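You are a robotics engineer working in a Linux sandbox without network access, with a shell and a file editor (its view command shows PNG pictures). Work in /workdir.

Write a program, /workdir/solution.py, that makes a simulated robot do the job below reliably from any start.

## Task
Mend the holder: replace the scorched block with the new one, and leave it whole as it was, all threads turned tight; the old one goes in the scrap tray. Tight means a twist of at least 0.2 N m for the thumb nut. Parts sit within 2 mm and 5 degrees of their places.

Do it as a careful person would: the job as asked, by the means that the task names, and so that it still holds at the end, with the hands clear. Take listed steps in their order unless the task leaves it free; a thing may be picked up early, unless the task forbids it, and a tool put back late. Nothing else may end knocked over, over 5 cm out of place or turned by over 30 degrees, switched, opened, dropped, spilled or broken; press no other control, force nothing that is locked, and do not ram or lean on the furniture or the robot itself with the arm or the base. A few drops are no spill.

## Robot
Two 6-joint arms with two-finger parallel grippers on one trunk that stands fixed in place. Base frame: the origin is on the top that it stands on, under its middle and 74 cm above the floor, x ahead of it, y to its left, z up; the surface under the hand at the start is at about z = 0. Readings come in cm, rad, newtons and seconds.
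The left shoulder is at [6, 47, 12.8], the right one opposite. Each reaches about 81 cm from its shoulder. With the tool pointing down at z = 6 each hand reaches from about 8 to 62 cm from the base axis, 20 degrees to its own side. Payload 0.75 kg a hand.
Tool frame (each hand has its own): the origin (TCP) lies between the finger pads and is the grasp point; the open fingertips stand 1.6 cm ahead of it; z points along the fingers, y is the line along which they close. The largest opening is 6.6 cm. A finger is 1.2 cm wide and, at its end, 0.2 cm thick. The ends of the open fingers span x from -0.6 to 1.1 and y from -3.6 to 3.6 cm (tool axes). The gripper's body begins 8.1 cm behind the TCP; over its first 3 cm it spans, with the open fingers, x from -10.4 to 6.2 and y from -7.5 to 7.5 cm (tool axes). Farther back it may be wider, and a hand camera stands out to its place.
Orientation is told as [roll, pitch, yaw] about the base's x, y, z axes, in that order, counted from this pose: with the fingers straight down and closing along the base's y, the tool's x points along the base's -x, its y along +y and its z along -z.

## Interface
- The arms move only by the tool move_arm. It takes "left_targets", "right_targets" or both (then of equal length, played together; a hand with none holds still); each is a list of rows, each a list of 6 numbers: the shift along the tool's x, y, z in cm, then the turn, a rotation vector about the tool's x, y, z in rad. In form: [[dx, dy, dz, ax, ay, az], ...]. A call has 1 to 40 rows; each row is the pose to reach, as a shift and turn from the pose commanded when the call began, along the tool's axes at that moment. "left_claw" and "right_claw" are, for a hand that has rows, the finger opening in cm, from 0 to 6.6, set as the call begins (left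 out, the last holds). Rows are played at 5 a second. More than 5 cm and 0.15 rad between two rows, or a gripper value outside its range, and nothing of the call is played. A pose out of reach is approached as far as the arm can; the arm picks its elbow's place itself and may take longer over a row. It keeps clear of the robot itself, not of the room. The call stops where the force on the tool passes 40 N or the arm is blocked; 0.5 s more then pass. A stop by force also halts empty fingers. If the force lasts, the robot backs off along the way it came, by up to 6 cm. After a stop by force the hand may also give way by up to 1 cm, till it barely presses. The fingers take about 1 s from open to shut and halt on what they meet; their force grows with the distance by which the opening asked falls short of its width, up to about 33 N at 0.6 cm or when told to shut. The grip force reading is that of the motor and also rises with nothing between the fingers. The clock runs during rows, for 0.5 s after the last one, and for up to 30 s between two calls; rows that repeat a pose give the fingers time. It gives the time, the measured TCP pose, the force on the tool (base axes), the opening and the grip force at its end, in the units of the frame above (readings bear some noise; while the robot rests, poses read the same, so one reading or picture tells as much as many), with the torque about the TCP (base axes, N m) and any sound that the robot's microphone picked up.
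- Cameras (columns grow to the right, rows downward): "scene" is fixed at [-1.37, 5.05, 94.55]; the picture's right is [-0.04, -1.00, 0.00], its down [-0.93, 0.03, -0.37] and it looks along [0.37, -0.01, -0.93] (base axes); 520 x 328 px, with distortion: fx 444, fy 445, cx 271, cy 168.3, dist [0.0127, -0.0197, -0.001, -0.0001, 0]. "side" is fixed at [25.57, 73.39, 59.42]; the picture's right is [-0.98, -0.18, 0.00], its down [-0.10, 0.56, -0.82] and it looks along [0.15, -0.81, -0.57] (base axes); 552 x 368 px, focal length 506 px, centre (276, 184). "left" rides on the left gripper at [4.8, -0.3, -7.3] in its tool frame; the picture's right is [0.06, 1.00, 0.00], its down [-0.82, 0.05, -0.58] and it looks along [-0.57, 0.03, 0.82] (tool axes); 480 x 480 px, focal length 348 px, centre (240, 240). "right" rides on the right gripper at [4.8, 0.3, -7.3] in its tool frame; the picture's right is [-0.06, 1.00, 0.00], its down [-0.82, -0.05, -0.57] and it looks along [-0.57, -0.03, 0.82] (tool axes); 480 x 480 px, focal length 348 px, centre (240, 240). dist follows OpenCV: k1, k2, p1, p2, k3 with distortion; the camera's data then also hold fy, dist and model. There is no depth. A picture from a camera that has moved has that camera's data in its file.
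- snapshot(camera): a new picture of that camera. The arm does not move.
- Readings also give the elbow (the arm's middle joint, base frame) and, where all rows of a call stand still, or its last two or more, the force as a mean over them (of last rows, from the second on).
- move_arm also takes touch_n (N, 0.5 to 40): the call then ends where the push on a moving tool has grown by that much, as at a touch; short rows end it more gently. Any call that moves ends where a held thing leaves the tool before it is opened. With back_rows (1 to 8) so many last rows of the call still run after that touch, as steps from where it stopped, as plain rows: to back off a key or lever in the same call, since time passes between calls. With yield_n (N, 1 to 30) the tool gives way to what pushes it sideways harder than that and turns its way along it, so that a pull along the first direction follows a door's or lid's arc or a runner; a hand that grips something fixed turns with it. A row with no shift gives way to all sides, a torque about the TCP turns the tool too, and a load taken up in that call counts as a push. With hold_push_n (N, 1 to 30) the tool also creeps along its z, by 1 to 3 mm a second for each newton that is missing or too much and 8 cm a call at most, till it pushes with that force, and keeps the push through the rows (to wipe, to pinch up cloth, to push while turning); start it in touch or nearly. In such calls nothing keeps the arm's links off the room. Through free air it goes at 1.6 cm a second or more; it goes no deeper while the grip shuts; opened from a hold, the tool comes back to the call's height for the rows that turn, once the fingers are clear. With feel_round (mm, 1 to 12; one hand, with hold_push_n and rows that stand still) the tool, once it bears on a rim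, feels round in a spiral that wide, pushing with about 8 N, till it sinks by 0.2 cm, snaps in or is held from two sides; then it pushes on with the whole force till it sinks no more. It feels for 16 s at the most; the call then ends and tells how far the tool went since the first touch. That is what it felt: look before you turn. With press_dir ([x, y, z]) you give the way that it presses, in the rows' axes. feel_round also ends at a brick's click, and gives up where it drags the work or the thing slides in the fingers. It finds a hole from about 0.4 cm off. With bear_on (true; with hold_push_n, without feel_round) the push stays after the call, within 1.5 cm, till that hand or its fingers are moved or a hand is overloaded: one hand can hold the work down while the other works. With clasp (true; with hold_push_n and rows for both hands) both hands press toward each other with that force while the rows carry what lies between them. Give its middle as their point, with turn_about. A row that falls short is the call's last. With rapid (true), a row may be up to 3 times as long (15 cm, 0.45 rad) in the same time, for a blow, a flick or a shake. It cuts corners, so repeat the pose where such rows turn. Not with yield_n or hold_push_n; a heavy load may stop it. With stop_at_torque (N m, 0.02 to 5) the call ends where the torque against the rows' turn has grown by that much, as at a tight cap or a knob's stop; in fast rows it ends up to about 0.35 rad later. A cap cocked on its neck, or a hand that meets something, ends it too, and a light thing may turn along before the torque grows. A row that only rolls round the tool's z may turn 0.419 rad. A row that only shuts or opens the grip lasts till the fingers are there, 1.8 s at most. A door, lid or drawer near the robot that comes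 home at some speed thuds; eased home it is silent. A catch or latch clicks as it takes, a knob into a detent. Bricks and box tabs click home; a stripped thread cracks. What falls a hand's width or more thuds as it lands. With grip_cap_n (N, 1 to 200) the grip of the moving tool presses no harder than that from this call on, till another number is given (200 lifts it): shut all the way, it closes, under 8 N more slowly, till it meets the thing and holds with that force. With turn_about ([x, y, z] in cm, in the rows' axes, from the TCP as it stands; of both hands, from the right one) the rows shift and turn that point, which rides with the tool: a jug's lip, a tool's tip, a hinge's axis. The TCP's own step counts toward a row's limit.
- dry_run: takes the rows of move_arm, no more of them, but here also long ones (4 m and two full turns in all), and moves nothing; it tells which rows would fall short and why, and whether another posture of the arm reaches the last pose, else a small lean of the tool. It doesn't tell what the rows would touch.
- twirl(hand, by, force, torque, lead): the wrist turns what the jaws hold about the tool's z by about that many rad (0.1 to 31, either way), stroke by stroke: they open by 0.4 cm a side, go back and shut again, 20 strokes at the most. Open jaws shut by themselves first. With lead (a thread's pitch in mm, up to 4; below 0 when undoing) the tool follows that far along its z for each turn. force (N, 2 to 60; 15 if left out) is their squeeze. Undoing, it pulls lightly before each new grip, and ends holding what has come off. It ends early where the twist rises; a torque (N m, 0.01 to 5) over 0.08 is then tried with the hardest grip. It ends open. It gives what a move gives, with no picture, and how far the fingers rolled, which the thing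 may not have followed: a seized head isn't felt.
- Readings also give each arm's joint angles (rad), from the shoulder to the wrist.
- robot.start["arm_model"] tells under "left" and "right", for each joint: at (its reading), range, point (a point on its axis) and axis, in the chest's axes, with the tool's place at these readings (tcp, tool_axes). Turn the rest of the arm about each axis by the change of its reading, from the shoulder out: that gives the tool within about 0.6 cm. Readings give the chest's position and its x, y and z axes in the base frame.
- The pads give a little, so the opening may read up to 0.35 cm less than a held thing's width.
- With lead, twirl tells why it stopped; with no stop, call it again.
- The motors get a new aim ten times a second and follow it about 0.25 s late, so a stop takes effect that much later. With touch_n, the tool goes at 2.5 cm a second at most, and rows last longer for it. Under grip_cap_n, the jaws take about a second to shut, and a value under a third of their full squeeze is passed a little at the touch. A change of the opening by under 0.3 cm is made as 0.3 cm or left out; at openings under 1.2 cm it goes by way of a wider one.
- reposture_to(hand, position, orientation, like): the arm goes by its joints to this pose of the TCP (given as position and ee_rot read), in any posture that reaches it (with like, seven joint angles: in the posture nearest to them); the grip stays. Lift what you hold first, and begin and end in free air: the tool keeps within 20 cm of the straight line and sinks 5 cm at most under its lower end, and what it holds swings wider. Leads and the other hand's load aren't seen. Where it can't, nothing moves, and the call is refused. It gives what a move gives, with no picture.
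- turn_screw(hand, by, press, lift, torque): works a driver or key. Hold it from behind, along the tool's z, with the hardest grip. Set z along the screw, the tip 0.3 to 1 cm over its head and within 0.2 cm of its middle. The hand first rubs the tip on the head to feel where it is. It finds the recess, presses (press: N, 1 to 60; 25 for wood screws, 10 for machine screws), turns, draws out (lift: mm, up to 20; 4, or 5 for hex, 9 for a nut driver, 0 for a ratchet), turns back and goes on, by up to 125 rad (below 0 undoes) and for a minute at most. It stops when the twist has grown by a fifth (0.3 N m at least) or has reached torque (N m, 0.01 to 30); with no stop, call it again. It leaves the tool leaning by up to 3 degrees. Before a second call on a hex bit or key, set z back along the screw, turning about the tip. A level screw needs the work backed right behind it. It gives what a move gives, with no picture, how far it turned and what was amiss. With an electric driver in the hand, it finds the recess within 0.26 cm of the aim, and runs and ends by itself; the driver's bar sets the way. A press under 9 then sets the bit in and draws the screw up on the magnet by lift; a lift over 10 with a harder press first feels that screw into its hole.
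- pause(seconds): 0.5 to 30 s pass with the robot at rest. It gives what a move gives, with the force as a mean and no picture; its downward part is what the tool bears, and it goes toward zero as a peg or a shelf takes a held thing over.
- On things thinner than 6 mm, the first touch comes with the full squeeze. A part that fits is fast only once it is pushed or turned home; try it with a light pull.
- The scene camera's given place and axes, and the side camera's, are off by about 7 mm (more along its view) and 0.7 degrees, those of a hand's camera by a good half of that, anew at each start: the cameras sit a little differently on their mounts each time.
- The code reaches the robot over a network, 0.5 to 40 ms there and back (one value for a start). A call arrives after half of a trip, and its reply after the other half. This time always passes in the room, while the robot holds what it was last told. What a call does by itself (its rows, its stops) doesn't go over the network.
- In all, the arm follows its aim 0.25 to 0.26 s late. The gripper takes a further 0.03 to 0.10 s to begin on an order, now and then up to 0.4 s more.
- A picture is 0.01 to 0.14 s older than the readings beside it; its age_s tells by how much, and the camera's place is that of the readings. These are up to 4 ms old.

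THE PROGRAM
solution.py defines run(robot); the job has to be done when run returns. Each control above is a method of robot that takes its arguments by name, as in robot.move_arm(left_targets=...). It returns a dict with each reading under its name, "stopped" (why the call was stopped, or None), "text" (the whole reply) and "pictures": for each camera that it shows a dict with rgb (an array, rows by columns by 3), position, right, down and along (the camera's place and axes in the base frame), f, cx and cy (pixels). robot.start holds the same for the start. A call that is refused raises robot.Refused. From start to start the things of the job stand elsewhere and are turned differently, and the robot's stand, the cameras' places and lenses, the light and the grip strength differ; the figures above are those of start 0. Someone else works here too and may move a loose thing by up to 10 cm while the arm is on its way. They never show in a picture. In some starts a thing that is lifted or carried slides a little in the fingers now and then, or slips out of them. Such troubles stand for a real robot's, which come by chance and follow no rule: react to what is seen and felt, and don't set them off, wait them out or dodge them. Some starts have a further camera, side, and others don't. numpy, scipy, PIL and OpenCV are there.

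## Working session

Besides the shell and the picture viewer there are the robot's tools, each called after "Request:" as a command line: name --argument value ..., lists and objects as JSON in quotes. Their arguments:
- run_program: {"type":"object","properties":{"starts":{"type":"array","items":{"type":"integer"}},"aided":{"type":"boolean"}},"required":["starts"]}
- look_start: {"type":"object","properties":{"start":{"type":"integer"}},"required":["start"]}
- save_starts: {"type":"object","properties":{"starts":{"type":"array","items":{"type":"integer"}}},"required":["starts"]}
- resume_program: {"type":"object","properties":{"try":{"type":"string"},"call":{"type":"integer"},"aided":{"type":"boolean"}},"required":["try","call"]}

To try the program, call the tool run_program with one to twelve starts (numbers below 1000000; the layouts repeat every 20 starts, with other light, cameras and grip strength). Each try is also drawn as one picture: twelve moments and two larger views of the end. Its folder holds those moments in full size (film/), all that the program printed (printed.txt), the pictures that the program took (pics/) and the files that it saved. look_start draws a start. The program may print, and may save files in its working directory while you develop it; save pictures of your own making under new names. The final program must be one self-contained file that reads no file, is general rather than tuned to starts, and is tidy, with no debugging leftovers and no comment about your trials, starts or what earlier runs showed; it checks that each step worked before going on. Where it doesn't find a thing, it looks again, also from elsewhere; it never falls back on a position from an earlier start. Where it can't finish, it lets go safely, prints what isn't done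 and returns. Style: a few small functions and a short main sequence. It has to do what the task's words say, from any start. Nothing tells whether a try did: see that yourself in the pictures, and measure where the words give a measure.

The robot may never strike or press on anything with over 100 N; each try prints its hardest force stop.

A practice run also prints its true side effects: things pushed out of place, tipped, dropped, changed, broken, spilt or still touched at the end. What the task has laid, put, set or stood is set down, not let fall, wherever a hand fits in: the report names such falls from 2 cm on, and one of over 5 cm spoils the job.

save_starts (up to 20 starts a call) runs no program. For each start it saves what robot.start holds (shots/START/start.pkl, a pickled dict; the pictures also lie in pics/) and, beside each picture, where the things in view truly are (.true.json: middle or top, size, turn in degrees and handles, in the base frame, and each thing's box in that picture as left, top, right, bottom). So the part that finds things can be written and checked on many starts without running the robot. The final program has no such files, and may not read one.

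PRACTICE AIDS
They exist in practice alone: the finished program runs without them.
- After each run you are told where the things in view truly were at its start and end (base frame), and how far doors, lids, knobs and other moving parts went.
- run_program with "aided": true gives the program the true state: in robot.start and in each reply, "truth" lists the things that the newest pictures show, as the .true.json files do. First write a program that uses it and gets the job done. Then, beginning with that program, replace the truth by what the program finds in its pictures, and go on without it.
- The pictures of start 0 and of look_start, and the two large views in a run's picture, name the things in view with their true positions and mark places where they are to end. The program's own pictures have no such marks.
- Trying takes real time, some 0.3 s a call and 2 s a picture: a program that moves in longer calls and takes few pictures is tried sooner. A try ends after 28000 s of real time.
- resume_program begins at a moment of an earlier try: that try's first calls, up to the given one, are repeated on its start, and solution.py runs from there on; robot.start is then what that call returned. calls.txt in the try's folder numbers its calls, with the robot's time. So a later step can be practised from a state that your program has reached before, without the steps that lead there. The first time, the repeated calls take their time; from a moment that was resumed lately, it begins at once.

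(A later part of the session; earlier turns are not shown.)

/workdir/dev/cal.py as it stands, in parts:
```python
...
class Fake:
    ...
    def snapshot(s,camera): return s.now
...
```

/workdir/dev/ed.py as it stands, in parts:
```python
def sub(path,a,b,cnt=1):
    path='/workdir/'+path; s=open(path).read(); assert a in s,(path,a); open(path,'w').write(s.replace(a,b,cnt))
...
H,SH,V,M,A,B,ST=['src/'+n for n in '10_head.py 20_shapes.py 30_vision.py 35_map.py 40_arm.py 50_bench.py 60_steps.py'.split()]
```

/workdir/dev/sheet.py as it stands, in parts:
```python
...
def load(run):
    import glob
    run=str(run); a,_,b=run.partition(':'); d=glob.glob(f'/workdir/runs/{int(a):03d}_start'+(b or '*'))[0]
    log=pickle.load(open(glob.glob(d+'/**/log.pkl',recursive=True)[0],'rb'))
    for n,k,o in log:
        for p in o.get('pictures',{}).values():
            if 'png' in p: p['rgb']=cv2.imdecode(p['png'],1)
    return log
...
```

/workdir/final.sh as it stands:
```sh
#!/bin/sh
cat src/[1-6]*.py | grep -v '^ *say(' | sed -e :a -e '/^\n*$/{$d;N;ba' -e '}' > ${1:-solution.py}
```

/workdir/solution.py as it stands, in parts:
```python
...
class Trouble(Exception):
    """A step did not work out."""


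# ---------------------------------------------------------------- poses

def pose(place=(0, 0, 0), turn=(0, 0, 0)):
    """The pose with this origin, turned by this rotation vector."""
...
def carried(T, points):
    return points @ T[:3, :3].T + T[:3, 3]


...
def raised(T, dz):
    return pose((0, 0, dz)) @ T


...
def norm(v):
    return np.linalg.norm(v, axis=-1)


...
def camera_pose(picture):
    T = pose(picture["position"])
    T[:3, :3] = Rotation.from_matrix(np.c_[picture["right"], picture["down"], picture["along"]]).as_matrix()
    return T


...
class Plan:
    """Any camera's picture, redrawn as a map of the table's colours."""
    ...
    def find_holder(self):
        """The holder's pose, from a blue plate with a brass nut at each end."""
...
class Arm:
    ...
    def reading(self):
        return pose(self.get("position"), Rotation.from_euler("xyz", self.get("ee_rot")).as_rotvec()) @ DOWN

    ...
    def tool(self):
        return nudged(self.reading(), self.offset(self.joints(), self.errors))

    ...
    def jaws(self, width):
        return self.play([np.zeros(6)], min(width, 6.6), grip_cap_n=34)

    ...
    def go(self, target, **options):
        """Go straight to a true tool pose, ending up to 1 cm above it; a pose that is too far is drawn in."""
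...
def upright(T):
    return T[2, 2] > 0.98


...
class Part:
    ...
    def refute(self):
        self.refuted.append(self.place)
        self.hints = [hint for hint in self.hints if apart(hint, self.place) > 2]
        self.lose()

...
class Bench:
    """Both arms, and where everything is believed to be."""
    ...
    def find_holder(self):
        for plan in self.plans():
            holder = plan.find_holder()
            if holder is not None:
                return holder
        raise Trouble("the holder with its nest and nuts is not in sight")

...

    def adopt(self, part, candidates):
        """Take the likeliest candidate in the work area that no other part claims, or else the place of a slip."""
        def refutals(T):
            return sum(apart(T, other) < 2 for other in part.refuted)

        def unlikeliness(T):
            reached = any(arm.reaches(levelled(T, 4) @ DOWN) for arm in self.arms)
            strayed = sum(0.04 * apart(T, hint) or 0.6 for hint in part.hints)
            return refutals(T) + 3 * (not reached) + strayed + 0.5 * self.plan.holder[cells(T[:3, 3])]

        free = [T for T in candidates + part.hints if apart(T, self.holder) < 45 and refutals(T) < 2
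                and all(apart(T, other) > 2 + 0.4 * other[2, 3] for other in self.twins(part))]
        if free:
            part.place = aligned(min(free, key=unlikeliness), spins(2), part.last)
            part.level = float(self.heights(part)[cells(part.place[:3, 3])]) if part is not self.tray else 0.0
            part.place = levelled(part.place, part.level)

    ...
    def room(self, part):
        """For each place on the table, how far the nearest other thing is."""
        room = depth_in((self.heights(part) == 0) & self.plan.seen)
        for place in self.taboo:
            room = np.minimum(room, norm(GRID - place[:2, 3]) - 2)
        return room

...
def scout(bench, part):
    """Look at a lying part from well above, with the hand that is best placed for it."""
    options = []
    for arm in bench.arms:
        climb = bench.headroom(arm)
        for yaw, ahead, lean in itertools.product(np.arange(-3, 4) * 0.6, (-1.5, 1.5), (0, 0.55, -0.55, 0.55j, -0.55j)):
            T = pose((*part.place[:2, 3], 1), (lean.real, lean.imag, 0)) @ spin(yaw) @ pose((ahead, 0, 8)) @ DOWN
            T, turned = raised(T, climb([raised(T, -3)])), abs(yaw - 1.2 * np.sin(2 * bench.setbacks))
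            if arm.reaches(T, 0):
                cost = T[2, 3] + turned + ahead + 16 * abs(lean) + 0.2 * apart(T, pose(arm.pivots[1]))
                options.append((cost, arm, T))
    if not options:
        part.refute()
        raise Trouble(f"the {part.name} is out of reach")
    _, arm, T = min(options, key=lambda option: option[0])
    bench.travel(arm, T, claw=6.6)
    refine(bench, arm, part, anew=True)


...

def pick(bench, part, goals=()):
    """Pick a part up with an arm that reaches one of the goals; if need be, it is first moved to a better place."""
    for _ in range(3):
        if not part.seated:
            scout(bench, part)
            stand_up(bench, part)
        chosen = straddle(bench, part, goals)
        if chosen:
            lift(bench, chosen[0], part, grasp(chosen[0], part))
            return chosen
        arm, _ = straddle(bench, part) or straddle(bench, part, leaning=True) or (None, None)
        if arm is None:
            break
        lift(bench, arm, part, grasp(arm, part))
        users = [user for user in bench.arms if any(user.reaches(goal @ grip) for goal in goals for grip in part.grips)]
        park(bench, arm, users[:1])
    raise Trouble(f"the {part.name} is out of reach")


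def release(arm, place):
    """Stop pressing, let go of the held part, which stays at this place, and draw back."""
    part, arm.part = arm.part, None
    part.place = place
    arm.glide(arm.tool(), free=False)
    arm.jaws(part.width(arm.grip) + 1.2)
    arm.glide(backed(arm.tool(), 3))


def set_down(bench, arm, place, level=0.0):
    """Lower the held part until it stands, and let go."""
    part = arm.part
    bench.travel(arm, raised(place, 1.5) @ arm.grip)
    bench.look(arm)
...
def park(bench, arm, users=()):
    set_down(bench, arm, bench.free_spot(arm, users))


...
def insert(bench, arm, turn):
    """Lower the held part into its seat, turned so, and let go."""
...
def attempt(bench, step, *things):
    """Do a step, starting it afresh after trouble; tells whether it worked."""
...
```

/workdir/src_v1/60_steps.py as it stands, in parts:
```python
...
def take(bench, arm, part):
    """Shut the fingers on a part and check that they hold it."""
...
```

View /workdir/view/a.png

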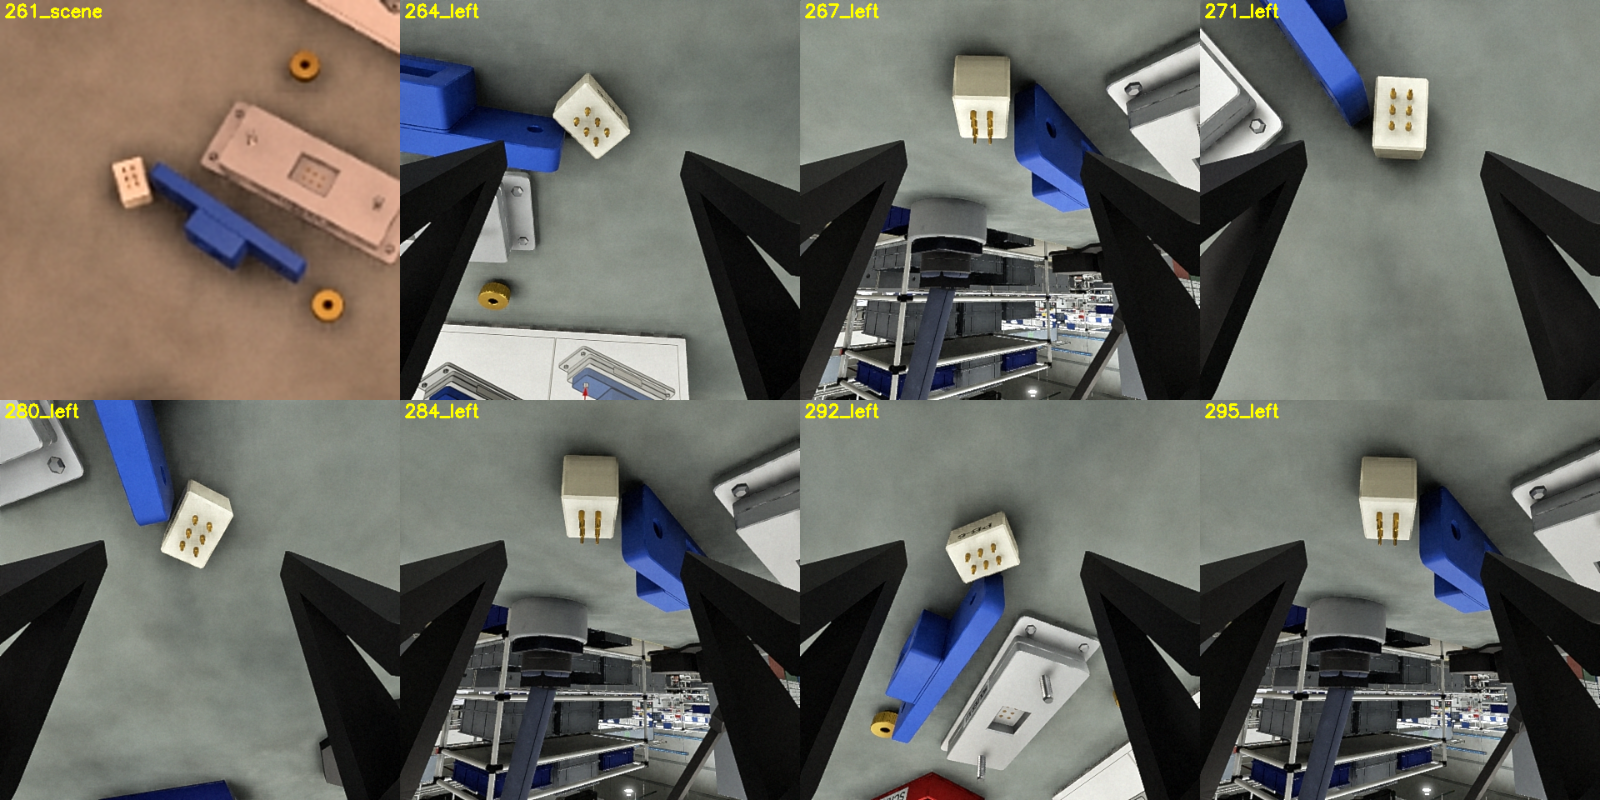

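```bash
cd /workdir && cat dev/ed.py | head -30; cat runs/044_start116/pics/261_scene.json | head -c 900; echo; ls runs/044_start116/pics | head -8; for s in 112 113 115 120; do echo $s; ls runs/044_start$s/pics/*.png | sed 's/.*\///;s/.png//' | tr '\n' ' '; echo; done
```

```text
def sub(path,a,b,cnt=1):
    path='/workdir/'+path; s=open(path).read(); assert a in s,(path,a); open(path,'w').write(s.replace(a,b,cnt))
def between(path,a,b,new):
    path='/workdir/'+path; s=open(path).read(); i=s.index(a); j=s.index(b,i+1) if b else len(s); open(path,'w').write(s[:i]+new+s[j:])
H,SH,V,M,A,B,ST=['src/'+n for n in '10_head.py 20_shapes.py 30_vision.py 35_map.py 40_arm.py 50_bench.py 60_steps.py'.split()]
{"position": [-0.98, -13.32, 98.23], "right": [0.493, -0.87, 0.0], "down": [-0.8405, -0.4762, -0.2584], "along": [0.2248, 0.1274, -0.966], "f": 450.7, "cx": 271.0, "cy": 168.3, "fy": 451.7, "dist": [0.0127, -0.0197, -0.001, -0.0001, 0], "model": "radial", "age_s": 0.039}
000_left.json
000_left.png
000_right.json
000_right.png
000_scene.json
000_scene.png
000_side.json
000_side.png
112
000_left 000_right 000_scene 000_side 006_scene 007_scene 011_left 012_left 016_left 017_left 021_left 025_left 028_left 031_scene 035_right 036_right 040_right 041_right 045_right 049_right 052_right 056_scene 058_right 060_right 127_right 132_right 142_scene 144_left 146_left 209_left 213_left 222_scene 225_right 227_right 239_right 243_right 253_scene 256_right 258_right 264_right 269_right 271_right 280_scene 281_scene 283_left 285_left 287_left 295_left 300_left 311_left 312_left 316_scene 318_right 320_right 322_right 328_right 333_right 346_right 347_right 350_scene 353_right 355_right 357_right 358_right 363_scene 365_right 367_right 369_right 383_right 388_right 472_right 473_right 475_scene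 478_left 480_left 482_left 491_left 496_left 548_left 549_left 551_scene 552_scene 
113
000_left 000_right 000_scene 000_side 005_scene 006_scene 009_left 010_left 014_left 015_left 019_left 023_left 026_left 029_scene 033_right 034_right 038_right 039_right 043_right 047_right 050_right 054_scene 056_left 058_left 111_left 115_left 124_scene 126_left 128_left 130_left 180_left 185_left 194_scene 197_left 199_left 206_left 211_left 219_scene 222_left 224_left 230_left 235_left 237_left 248_scene 249_scene 252_left 254_left 256_left 262_left 267_left 283_left 284_left 290_scene 293_left 295_left 297_left 303_left 308_left 319_left 320_left 323_scene 326_left 328_left 330_left 337_left 343_left 392_left 393_left 396_scene 398_left 400_left 402_left 403_left 408_scene 410_left 412_left 414_left 421_left 426_left 487_left 488_left 490_scene 491_scene 
115
000_left 000_right 000_scene 000_side 006_scene 007_scene 010_left 011_left 015_left 016_left 020_left 024_left 027_left 030_scene 034_right 035_right 039_right 040_right 044_right 048_right 051_right 055_scene 057_left 060_left 130_left 135_left 144_scene 146_left 148_left 214_left 218_left 227_scene 230_left 232_left 239_left 244_left 255_scene 258_left 260_left 266_left 270_left 286_right 288_right 290_right 296_right 300_right 302_right 312_scene 313_scene 315_left 317_left 319_left 325_left 329_left 343_left 344_left 348_scene 351_left 353_left 355_left 363_left 368_left 379_left 380_left 383_scene 386_left 388_left 390_left 396_left 401_left 484_left 485_left 487_scene 489_left 491_left 493_left 494_left 499_scene 502_left 505_left 507_left 515_left 520_left 584_left 585_left 587_scene 588_scene 
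120
000_left 000_right 000_scene 000_side 006_scene 007_scene 010_left 011_left 015_left 016_left 020_left 024_left 027_left 030_scene 034_right 035_right 039_right 040_right 044_right 048_right 051_right 054_scene 056_left 058_left 123_left 127_left 136_scene 138_left 140_left 142_left 192_left 197_left 205_scene 207_left 209_left 216_left 221_left 230_scene 232_left 234_left 240_left 244_left 260_right 262_right 264_right 270_right 274_right 276_right 289_scene 290_scene 292_left 294_left 296_left 302_left 307_left 317_left 318_left 322_scene 324_left 326_left 328_left 334_left 339_left 359_left 360_left 362_scene 365_left 367_left 369_left 370_left 376_scene 378_right 381_left 383_left 389_left 399_left 471_left 472_left 474_scene 477_left 479_left 481_left 487_left 492_left 561_left 562_left 564_scene 565_scene 
```

Request:
save_starts --starts '[116]'

```text
shots/116: start.pkl, pics/000_scene.true.json, pics/000_right.true.json, pics/000_left.true.json, pics/000_side.true.json
```

```bash
cd /workdir && python3 - <<'E'
import cv2,numpy as np
rows=[]
for s,names in [(112,'350_scene 353_right 355_right 357_right 363_scene'),(113,'396_scene 398_left 400_left 402_left 408_scene'),(115,'487_scene 489_left 491_left 493_left 499_scene'),(120,'362_scene 365_left 367_left 369_left 376_scene')]:
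    ims=[]
    for n in names.split():
        im=cv2.imread(f'runs/044_start{s}/pics/{n}.png')
        if 'scene' in n: im=im[30:290,120:380]
        im=cv2.resize(im,(280,280),interpolation=cv2.INTER_AREA)
        cv2.putText(im,f'{s} {n}',(5,16),0,0.5,(0,255,255),1); ims.append(im)
    rows.append(np.hstack(ims))
cv2.imwrite('view/a.png',np.vstack(rows))
E
```

```text
(no output)
```

View /workdir/view/a.png

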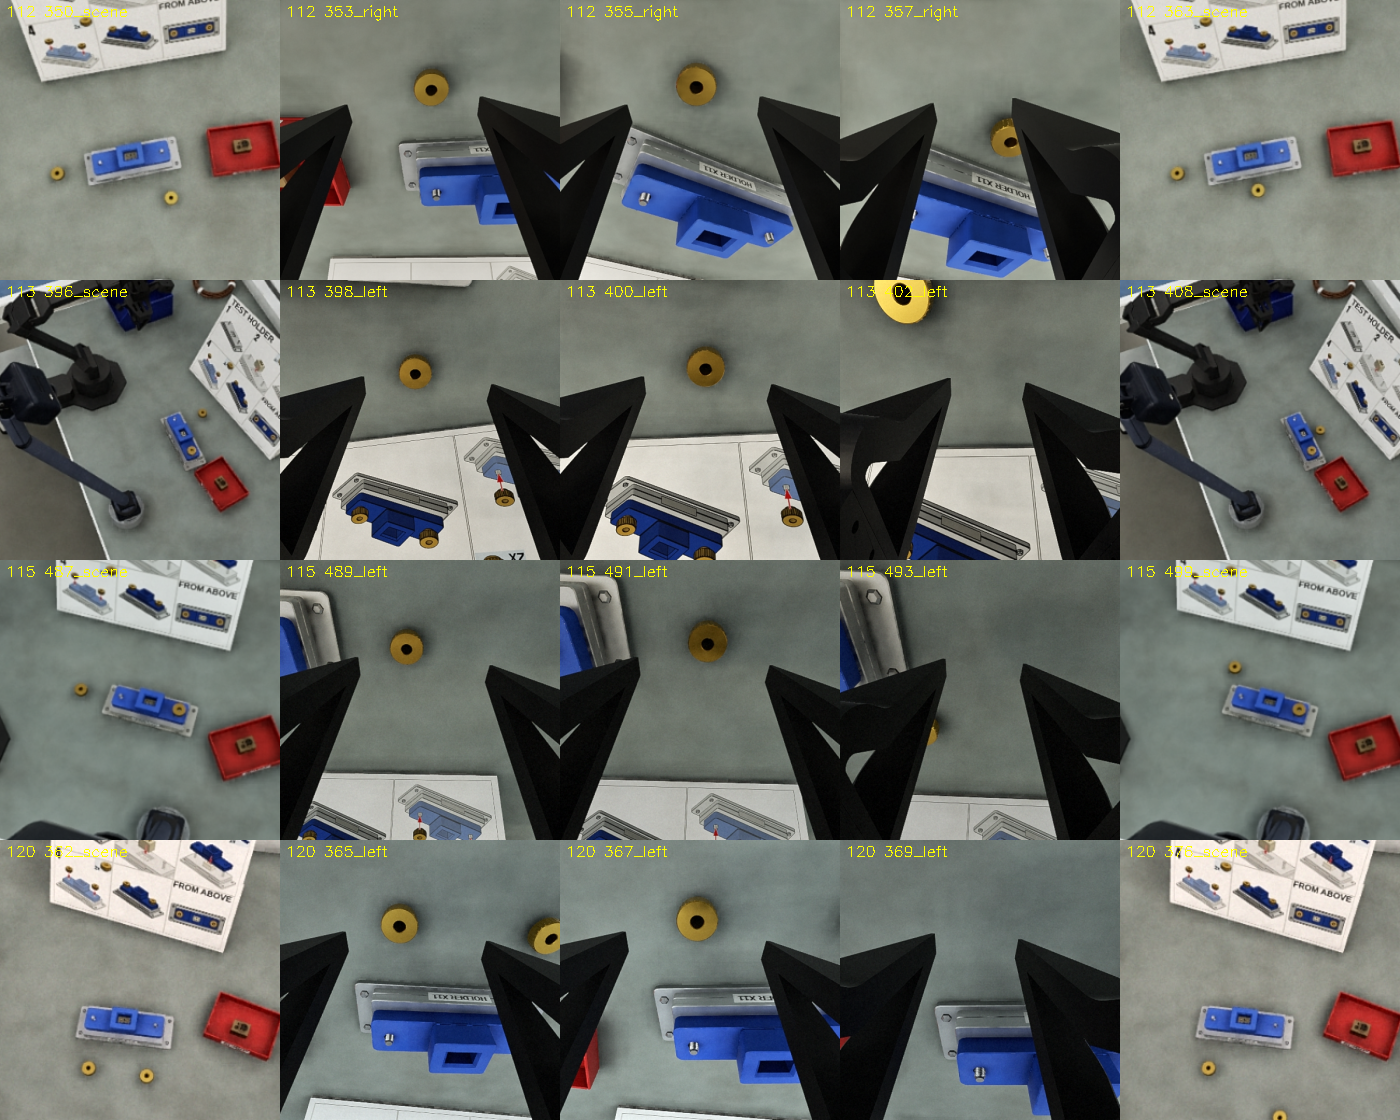

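```bash
cd /workdir && python3 - <<'E'
import sys; sys.path.insert(0,'dev')
from ed import *
sub(H,'''    """A step did not work out."""
''','''    """A step did not work out."""


class Crowded(Trouble):
    """The fingers find no way to a part."""
''')
sub(B,'''    def adopt(self, part, candidates):''','''    def neighbour(self, part):
        """The nearest loose part that may be in the way of fingers round this one, if there is any."""
        hull = carried(part.place, part.hull)[:, None, :2]
        gaps = {other: norm(carried(other.place, other.hull)[:, :2] - hull).min() for other in self.parts
                if other not in (part, self.tray) and not other.seated and other.place is not None}
        return min((other for other in gaps if gaps[other] < 4.5), key=gaps.get, default=None)

    def adopt(self, part, candidates):''')
sub(ST,'''            part.refute()
            raise Trouble(f"there is no room to take the toppled {part.name}")''','''            raise Crowded(f"there is no room to take the toppled {part.name}")''')
sub(ST,'''def pick(bench, part, goals=()):
    """Pick a part up with''','''def take(bench, part, goals=()):
    """Lift a part with''')
sub(ST,'''        park(bench, arm, users[:1])
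    raise Trouble(f"the {part.name} is out of reach")
''','''        park(bench, arm, users[:1])
    raise Crowded(f"the fingers find no way to the {part.name}")


def pick(bench, part, goals=()):
    """Take a part, after moving a loose neighbour away if that leaves the fingers no room."""
    try:
        return take(bench, part, goals)
    except Crowded:
        neighbour = bench.neighbour(part)
        if neighbour is None:
            if not upright(part.place):
                part.refute()
            raise
    park(bench, take(bench, neighbour)[0])
    return take(bench, part, goals)
''')
E
cat > dev/resume2.py <<'E'
# usage: resume2.py RUNDIR START "seated parts" "steps"  -> solution.py that carries on in the middle of a job (no dev log needed)
import sys,pickle,base64,glob,json,cv2,numpy as np
src=''.join(open(f).read() for f in sorted(glob.glob('/workdir/src/[1-6]*.py')))
G={'say':lambda *a:None}; exec(src,G)
s0=pickle.load(open(f'/workdir/shots/{sys.argv[2]}/start.pkl','rb'))
f=sorted(glob.glob(f'/workdir/runs/{sys.argv[1]}/pics/*_scene.png'))[1]
first=json.load(open(f[:-3]+'json')); first['rgb']=cv2.imread(f)[...,::-1].copy(); first['dist']=np.array(first['dist'],float)
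holder=G['Plan'](first,G['camera_pose'](first)).find_holder(); print(holder)
def strip(o):
    o=dict(o); o.pop('truth',None); o['pictures']={k:{a:(b.tolist() if hasattr(b,'tolist') else b) for a,b in p.items() if a not in('rgb','png')} for k,p in o['pictures'].items()}; return o
blob=base64.b64encode(pickle.dumps((strip(s0),holder.tolist()))).decode()
stub=f'''
import base64
def _run(robot):
    s0,holder=pickle.loads(base64.b64decode({blob!r})); now=robot.start; robot.start=dict(s0,truth=[])
    bench=Bench(robot); bench.holder=np.array(holder)
    for arm in bench.arms: arm.reply=now; arm.command=arm.reading()
    for part in [{sys.argv[3]}]: part.place,part.seated=bench.holder@part.seat,True
    for arm in bench.arms: arm.jaws(6.6); arm.go(raised(arm.tool(),max(0,20-arm.tool()[2,3])))
    bench.plan=Plan(*[(p,camera_pose(p)) for p in [robot.snapshot(camera='scene')['pictures']['scene']]][0],bench.holder)
    for arm in bench.arms: attempt(bench,calibrate,arm)
    for step,*things in [{sys.argv[4]}]: print(step.__name__,attempt(bench,step,*things))
    attempt(bench,withdraw)
'''
open('/workdir/solution.py','w').write(src+open('/workdir/dev/foot.py').read()+stub)
E
cat dev/foot.py | head -70; python3 dev/resume2.py 044_start116 116 "" "(install,bench.new),(install,bench.nest),(screw_on,bench.nuts[0]),(screw_on,bench.nuts[1]),(inspect,)"
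```

```text
# ======== development only
import pickle, sys, time, traceback, functools
np.set_printoptions(precision=2, suppress=True, linewidth=170)
class Log:
    def __init__(s, robot):
        s.r=robot; s.start=robot.start; s.Refused=robot.Refused; s.log=[('start',{},robot.start)]; s.notes=[]; s.text=[]
    def __getattr__(s,name):
        f=getattr(s.r,name)
        def g(**k):
            o=f(**k); s.log.append((name,k,o))
            if o.get('stopped'): say('STOP',o['stopped'].split(';')[0].replace('stopped in ','').replace('the force on the tool changed by as much as was asked','touch'))
            snd=[l for l in o.get('text','').split('\n') if 'sound' in l.lower() or 'heard' in l.lower()]
            if snd: say('SOUND',snd[0][:100])
            return o
        return g
    def save(s):
        for n,k,o in s.log:
            for p in o.get('pictures',{}).values():
                if 'rgb' in p: p['png']=cv2.imencode('.png',p.pop('rgb'))[1]
        pickle.dump(s.log,open('log.pkl','wb')); pickle.dump(s.notes,open('notes.pkl','wb')); open('trace.txt','w').write('\n'.join(s.text)+'\n')
LOG=None
def say(*a): LOG.text.append(' '.join(map(str,('[%d]'%(len(LOG.log)-1),)+a)))
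def mmdeg(v): return np.r_[v[:3]*10,np.degrees(v[3:])].round(1)
def true_things(name):
    for n,k,o in LOG.log[::-1]:
        if 'truth' in o and o.get('pictures'):
            return [(t['centre'],t['yaw'],t['tilt']) for t in o['truth'] if t['name']==name and 'centre' in t]
    return []
def truth_near(arm,part):
    if 'truth' not in LOG.start: return ''
    arm.picture(); T=arm.tool()
    return [x for x in true_things('thumb nut') if np.hypot(x[0][0]-T[0,3],x[0][1]-T[1,3])<4]
QUIET=[]
_find=View.find
def _find2(s,shape,guess,*a):
    out=_find(s,shape,guess,*a); say(' find',type(shape).__name__,round(out[2],2),mmdeg(twist(inv(guess)@out[0]))); return out
View.find=_find2
_look=Bench.look
def _look2(s,arm):
    QUIET.append(1)
    try: return _look(s,arm)
    finally: QUIET.pop()
Bench.look=_look2
_pm=Part.match; RANKS=[]
def _pm2(s,view,camera,T,heights):
    QUIET.append(1); level=0
    try: out=_pm(s,view,camera,T,heights)
    finally: QUIET.pop()
    RANKS.append(out+(camera,level)); return out
Part.match=_pm2
_sight0=Bench.sight
def _sight1(s,arm,part,anew):
    RANKS.clear(); t=time.process_time(); before=part.place; ok=_sight0(s,arm,part,anew); RANKS.sort(key=lambda f:-f[0]); b=RANKS[0] if not ok else min(RANKS,key=lambda f:np.abs(f[2]-part.place)[:3,2:].sum())
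    tilt=lambda f: round(np.degrees(np.arccos(np.clip(f[2][2,2],-1,1)))); other=[f for f in RANKS if abs(tilt(f)-tilt(b))>15][:1]
    say(' sight',part.name,*['%.2f %.2f tilt %d |'%(f[0],f[1],tilt(f)) for f in [b]+other],carried(b[2],part.shape.middle),'cpu %.0f'%(time.process_time()-t))
    LOG.notes.append(('sight',len(LOG.log)-1,View(list(LOG.log[-1][2]['pictures'].values())[0]).outline(part.shape,inv(b[3])@b[2])[1],b[0],b[3],before,part.name)); return ok
Bench.sight=_sight1
_fit=View.fit
def _fit2(s,shape,guess,d,*a,**k):
    out=_fit(s,shape,guess,d,*a,**k)
    name={id(NUT):'nut',id(NEST):'nest',id(BLOCK):'block',id(TRAY):'tray'}.get(id(shape),type(shape).__name__)
    LOG.notes.append(('fit',len(LOG.log)-1,s.outline(shape,out[0])[1],out[2],out[0],guess,name))
    if not a and 'start' not in k and not QUIET: say(' fit',name,round(out[2],2),mmdeg(twist(inv(guess)@out[0])))
    return out
View.fit=_fit2
def _traced(f):
    @functools.wraps(f)
    def g(*a,**k):
        say('>',f.__name__,*[getattr(x,'name',None) or getattr(x,'side',None) for x in a if isinstance(x,(Part,Arm))])
[[ 9.99957136e-01 -9.25886237e-03  0.00000000e+00  3.07765528e+01]
 [ 9.25886237e-03  9.99957136e-01  0.00000000e+00  9.10770550e-01]
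 [ 0.00000000e+00  0.00000000e+00  1.00000000e+00  0.00000000e+00]
 [ 0.00000000e+00  0.00000000e+00  0.00000000e+00  1.00000000e+00]]
```

Request:
resume_program --try "044_start116" --call 228

```text
start 116: the program ran to its end; ended at 962 s after 409 calls; force stops 0; side effects: none; picture: runs/046_start116/film.png
truly, at the start (base frame, cm): block middle [21.7, 13.7, 1.7], turned -128.0 degrees; connector nest middle [29.5, 0.0, 4.2], turned -90.0 degrees; thumb nut middle [29.5, 6.4, 4.6], turned -90.0 degrees; thumb nut middle [29.5, -6.4, 4.6], turned -90.0 degrees; scorched block middle [29.5, 0.0, 3.1], turned -90.0 degrees; scrap tray top [28.1, -24.5, 0.4], turned -117.0 degrees; scrap tray middle [28.1, -24.5, 1.4], turned -117.0 degrees; test holder leaflet middle [54.4, 4.2, 13.3], turned -93.0 degrees; parts bin middle [37.0, -57.0, 5.0], turned -92.0 degrees
truly, at the end (base frame, cm): block middle [29.5, 0.0, 3.1], turned -90.0 degrees; connector nest middle [29.6, 0.0, 4.2], turned -90.0 degrees; thumb nut middle [29.5, -6.4, 4.6], turned 70.0 degrees; thumb nut middle [29.5, 6.4, 4.6], turned 122.0 degrees; scorched block middle [27.2, -22.5, 2.1], turned -130.0 degrees; scrap tray top [28.1, -24.5, 0.4], turned -117.0 degrees; parts bin middle [37.0, 56.0, 5.0], turned -88.0 degrees; parts bin middle [37.0, -57.0, 5.0], turned -92.0 degrees; scrap tray middle [28.1, -24.5, 1.4], turned -117.0 degrees
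install True
install True
screw_on True
screw_on True
inspect True
```

View /workdir/runs/046_start116/film.png

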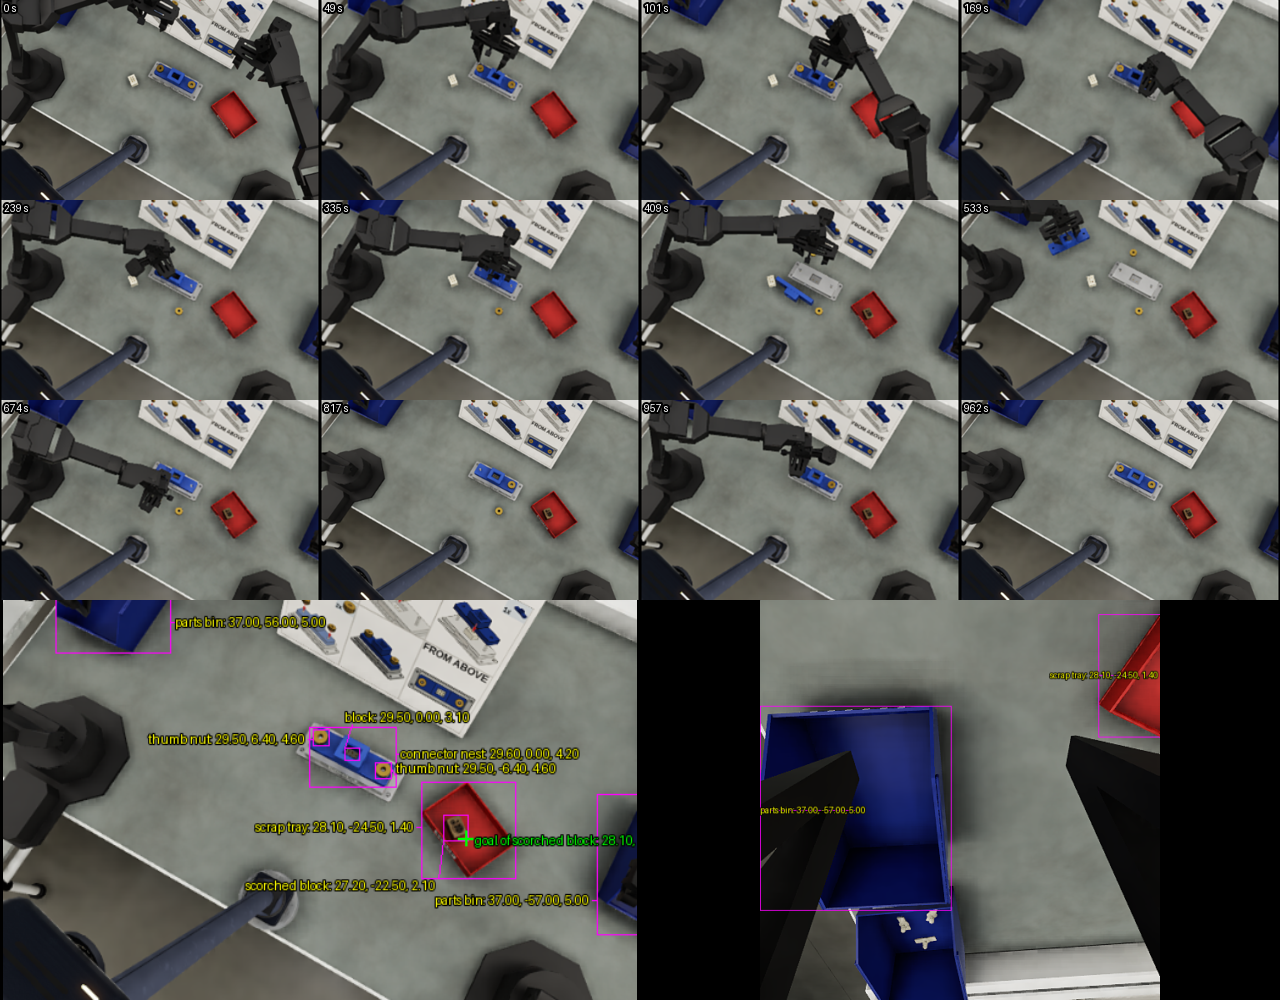

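```bash
cd /workdir; grep -E '> |sight|Trouble|STOP|SOUND' runs/046_start116/trace.txt | cut -c1-120 | sed -n 1,75p
```

```text
[5] > calibrate left
[5] > survey
[22] > calibrate right
[22] > survey
[40] > install new block
[40] > survey new block
[43] > pick new block
[43] > scout new block
[46]  sight new block 1.29 0.98 tilt 0 | 1.05 0.68 tilt 25 | [22.21 14.95  1.24] cpu 5
[46] > stand_up new block
[46] > straddle new block
[46] > straddle new block
[46] > straddle new block
[46] > scout nest
[48]  sight nest 1.35 0.93 tilt 90 | 0.73 0.59 tilt 31 | [21.27  5.5   2.17] cpu 5
[48] > stand_up nest
[48] > straddle nest
[53]  sight nest 1.32 0.88 tilt 90 | [21.26  5.37  2.27] cpu 0
[55]  sight nest 1.35 0.89 tilt 90 | [21.22  5.34  2.24] cpu 0
[62] > set_down left
[72] STOP row 5 (left hand): touch
[75] > scout nest
[81]  sight nest 1.19 0.75 tilt 1 | 1.06 0.77 tilt 174 | [31.52 30.95  2.32] cpu 5
[81] > straddle nest
[83]  sight nest 1.38 0.94 tilt 1 | 0.85 0.65 tilt 176 | [31.5  30.93  2.3 ] cpu 0
[85]  sight nest 1.33 0.89 tilt 1 | [31.45 30.95  2.31] cpu 0
[91] > set_down left
[97] STOP row 5 (left hand): touch
[100] > scout new block
[104]  sight new block 1.57 0.99 tilt 0 | 1.14 0.99 tilt 179 | [22.27 14.99  1.19] cpu 6
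[104] > stand_up new block
[104] > straddle new block
[106]  sight new block 1.66 1.00 tilt 0 | [22.26 15.    1.18] cpu 0
[108]  sight new block 1.67 0.99 tilt 0 | [22.23 15.05  1.16] cpu 0
[114] > insert left
[129] > install nest
[129] > survey nest
[133] > pick nest
[133] > scout nest
[135]  sight nest 1.17 0.74 tilt 1 | 1.07 0.76 tilt 175 | [31.06 30.89  2.3 ] cpu 5
[135] > stand_up nest
[135] > straddle nest
[137]  sight nest 1.39 0.95 tilt 1 | 1.01 0.77 tilt 170 | [31.02 30.89  2.32] cpu 0
[139]  sight nest 1.32 0.90 tilt 1 | [30.96 30.89  2.23] cpu 0
[145] > insert left
[169] > screw_on thumb nut
[169] > survey thumb nut
[172] > start_thread thumb nut
[172] > pick thumb nut
[172] > scout thumb nut
[174]  sight thumb nut 1.38 0.94 tilt 0 | 0.92 0.54 tilt 179 | [40.02  6.99  0.83] cpu 3
[174] > stand_up thumb nut
[174] > straddle thumb nut
[174] > straddle thumb nut
[177]  sight thumb nut 1.34 0.92 tilt 0 | [39.98  7.03  0.81] cpu 0
[179]  sight thumb nut 1.35 0.92 tilt 0 | [39.95  7.01  0.84] cpu 0
[190] > set_down left
[196] STOP row 6 (left hand): touch
[199] > scout thumb nut
[202]  sight thumb nut 1.41 0.96 tilt 0 | 0.93 0.55 tilt 180 | [21.18  3.08  0.88] cpu 3
[202] > stand_up thumb nut
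[202] > straddle thumb nut
[206]  sight thumb nut 1.30 0.86 tilt 0 | [20.99  3.17  0.93] cpu 0
[208]  sight thumb nut 1.39 0.94 tilt 0 | [20.99  3.09  0.96] cpu 0
[276] STOP row 12 (right hand): the torque grew by the amount asked
[299] > screw_on thumb nut
[299] > survey thumb nut
[301] > start_thread thumb nut
[301] > pick thumb nut
[301] > scout thumb nut
[304]  sight thumb nut 1.32 0.89 tilt 0 | 0.91 0.55 tilt 179 | [21.15 -5.85  0.85] cpu 3
[304] > stand_up thumb nut
[304] > straddle thumb nut
[308]  sight thumb nut 1.30 0.88 tilt 0 | [21.1  -6.14  0.86] cpu 0
[310]  sight thumb nut 1.20 0.78 tilt 0 | [21.11 -6.17  0.88] cpu 0
```

```bash
cd /workdir && ./final.sh && python3 -c "import solution" && python3 tmp/shadow.py; wc -l solution.py; grep -n "say(\|truth\|open(\|pickle" solution.py; awk 'length>120' solution.py | wc -l; cp solution.py final_v9.py; rm -rf src_v9; cp -r src src_v9
```

```text
unused local edges eye
{}
1565 solution.py
0
```

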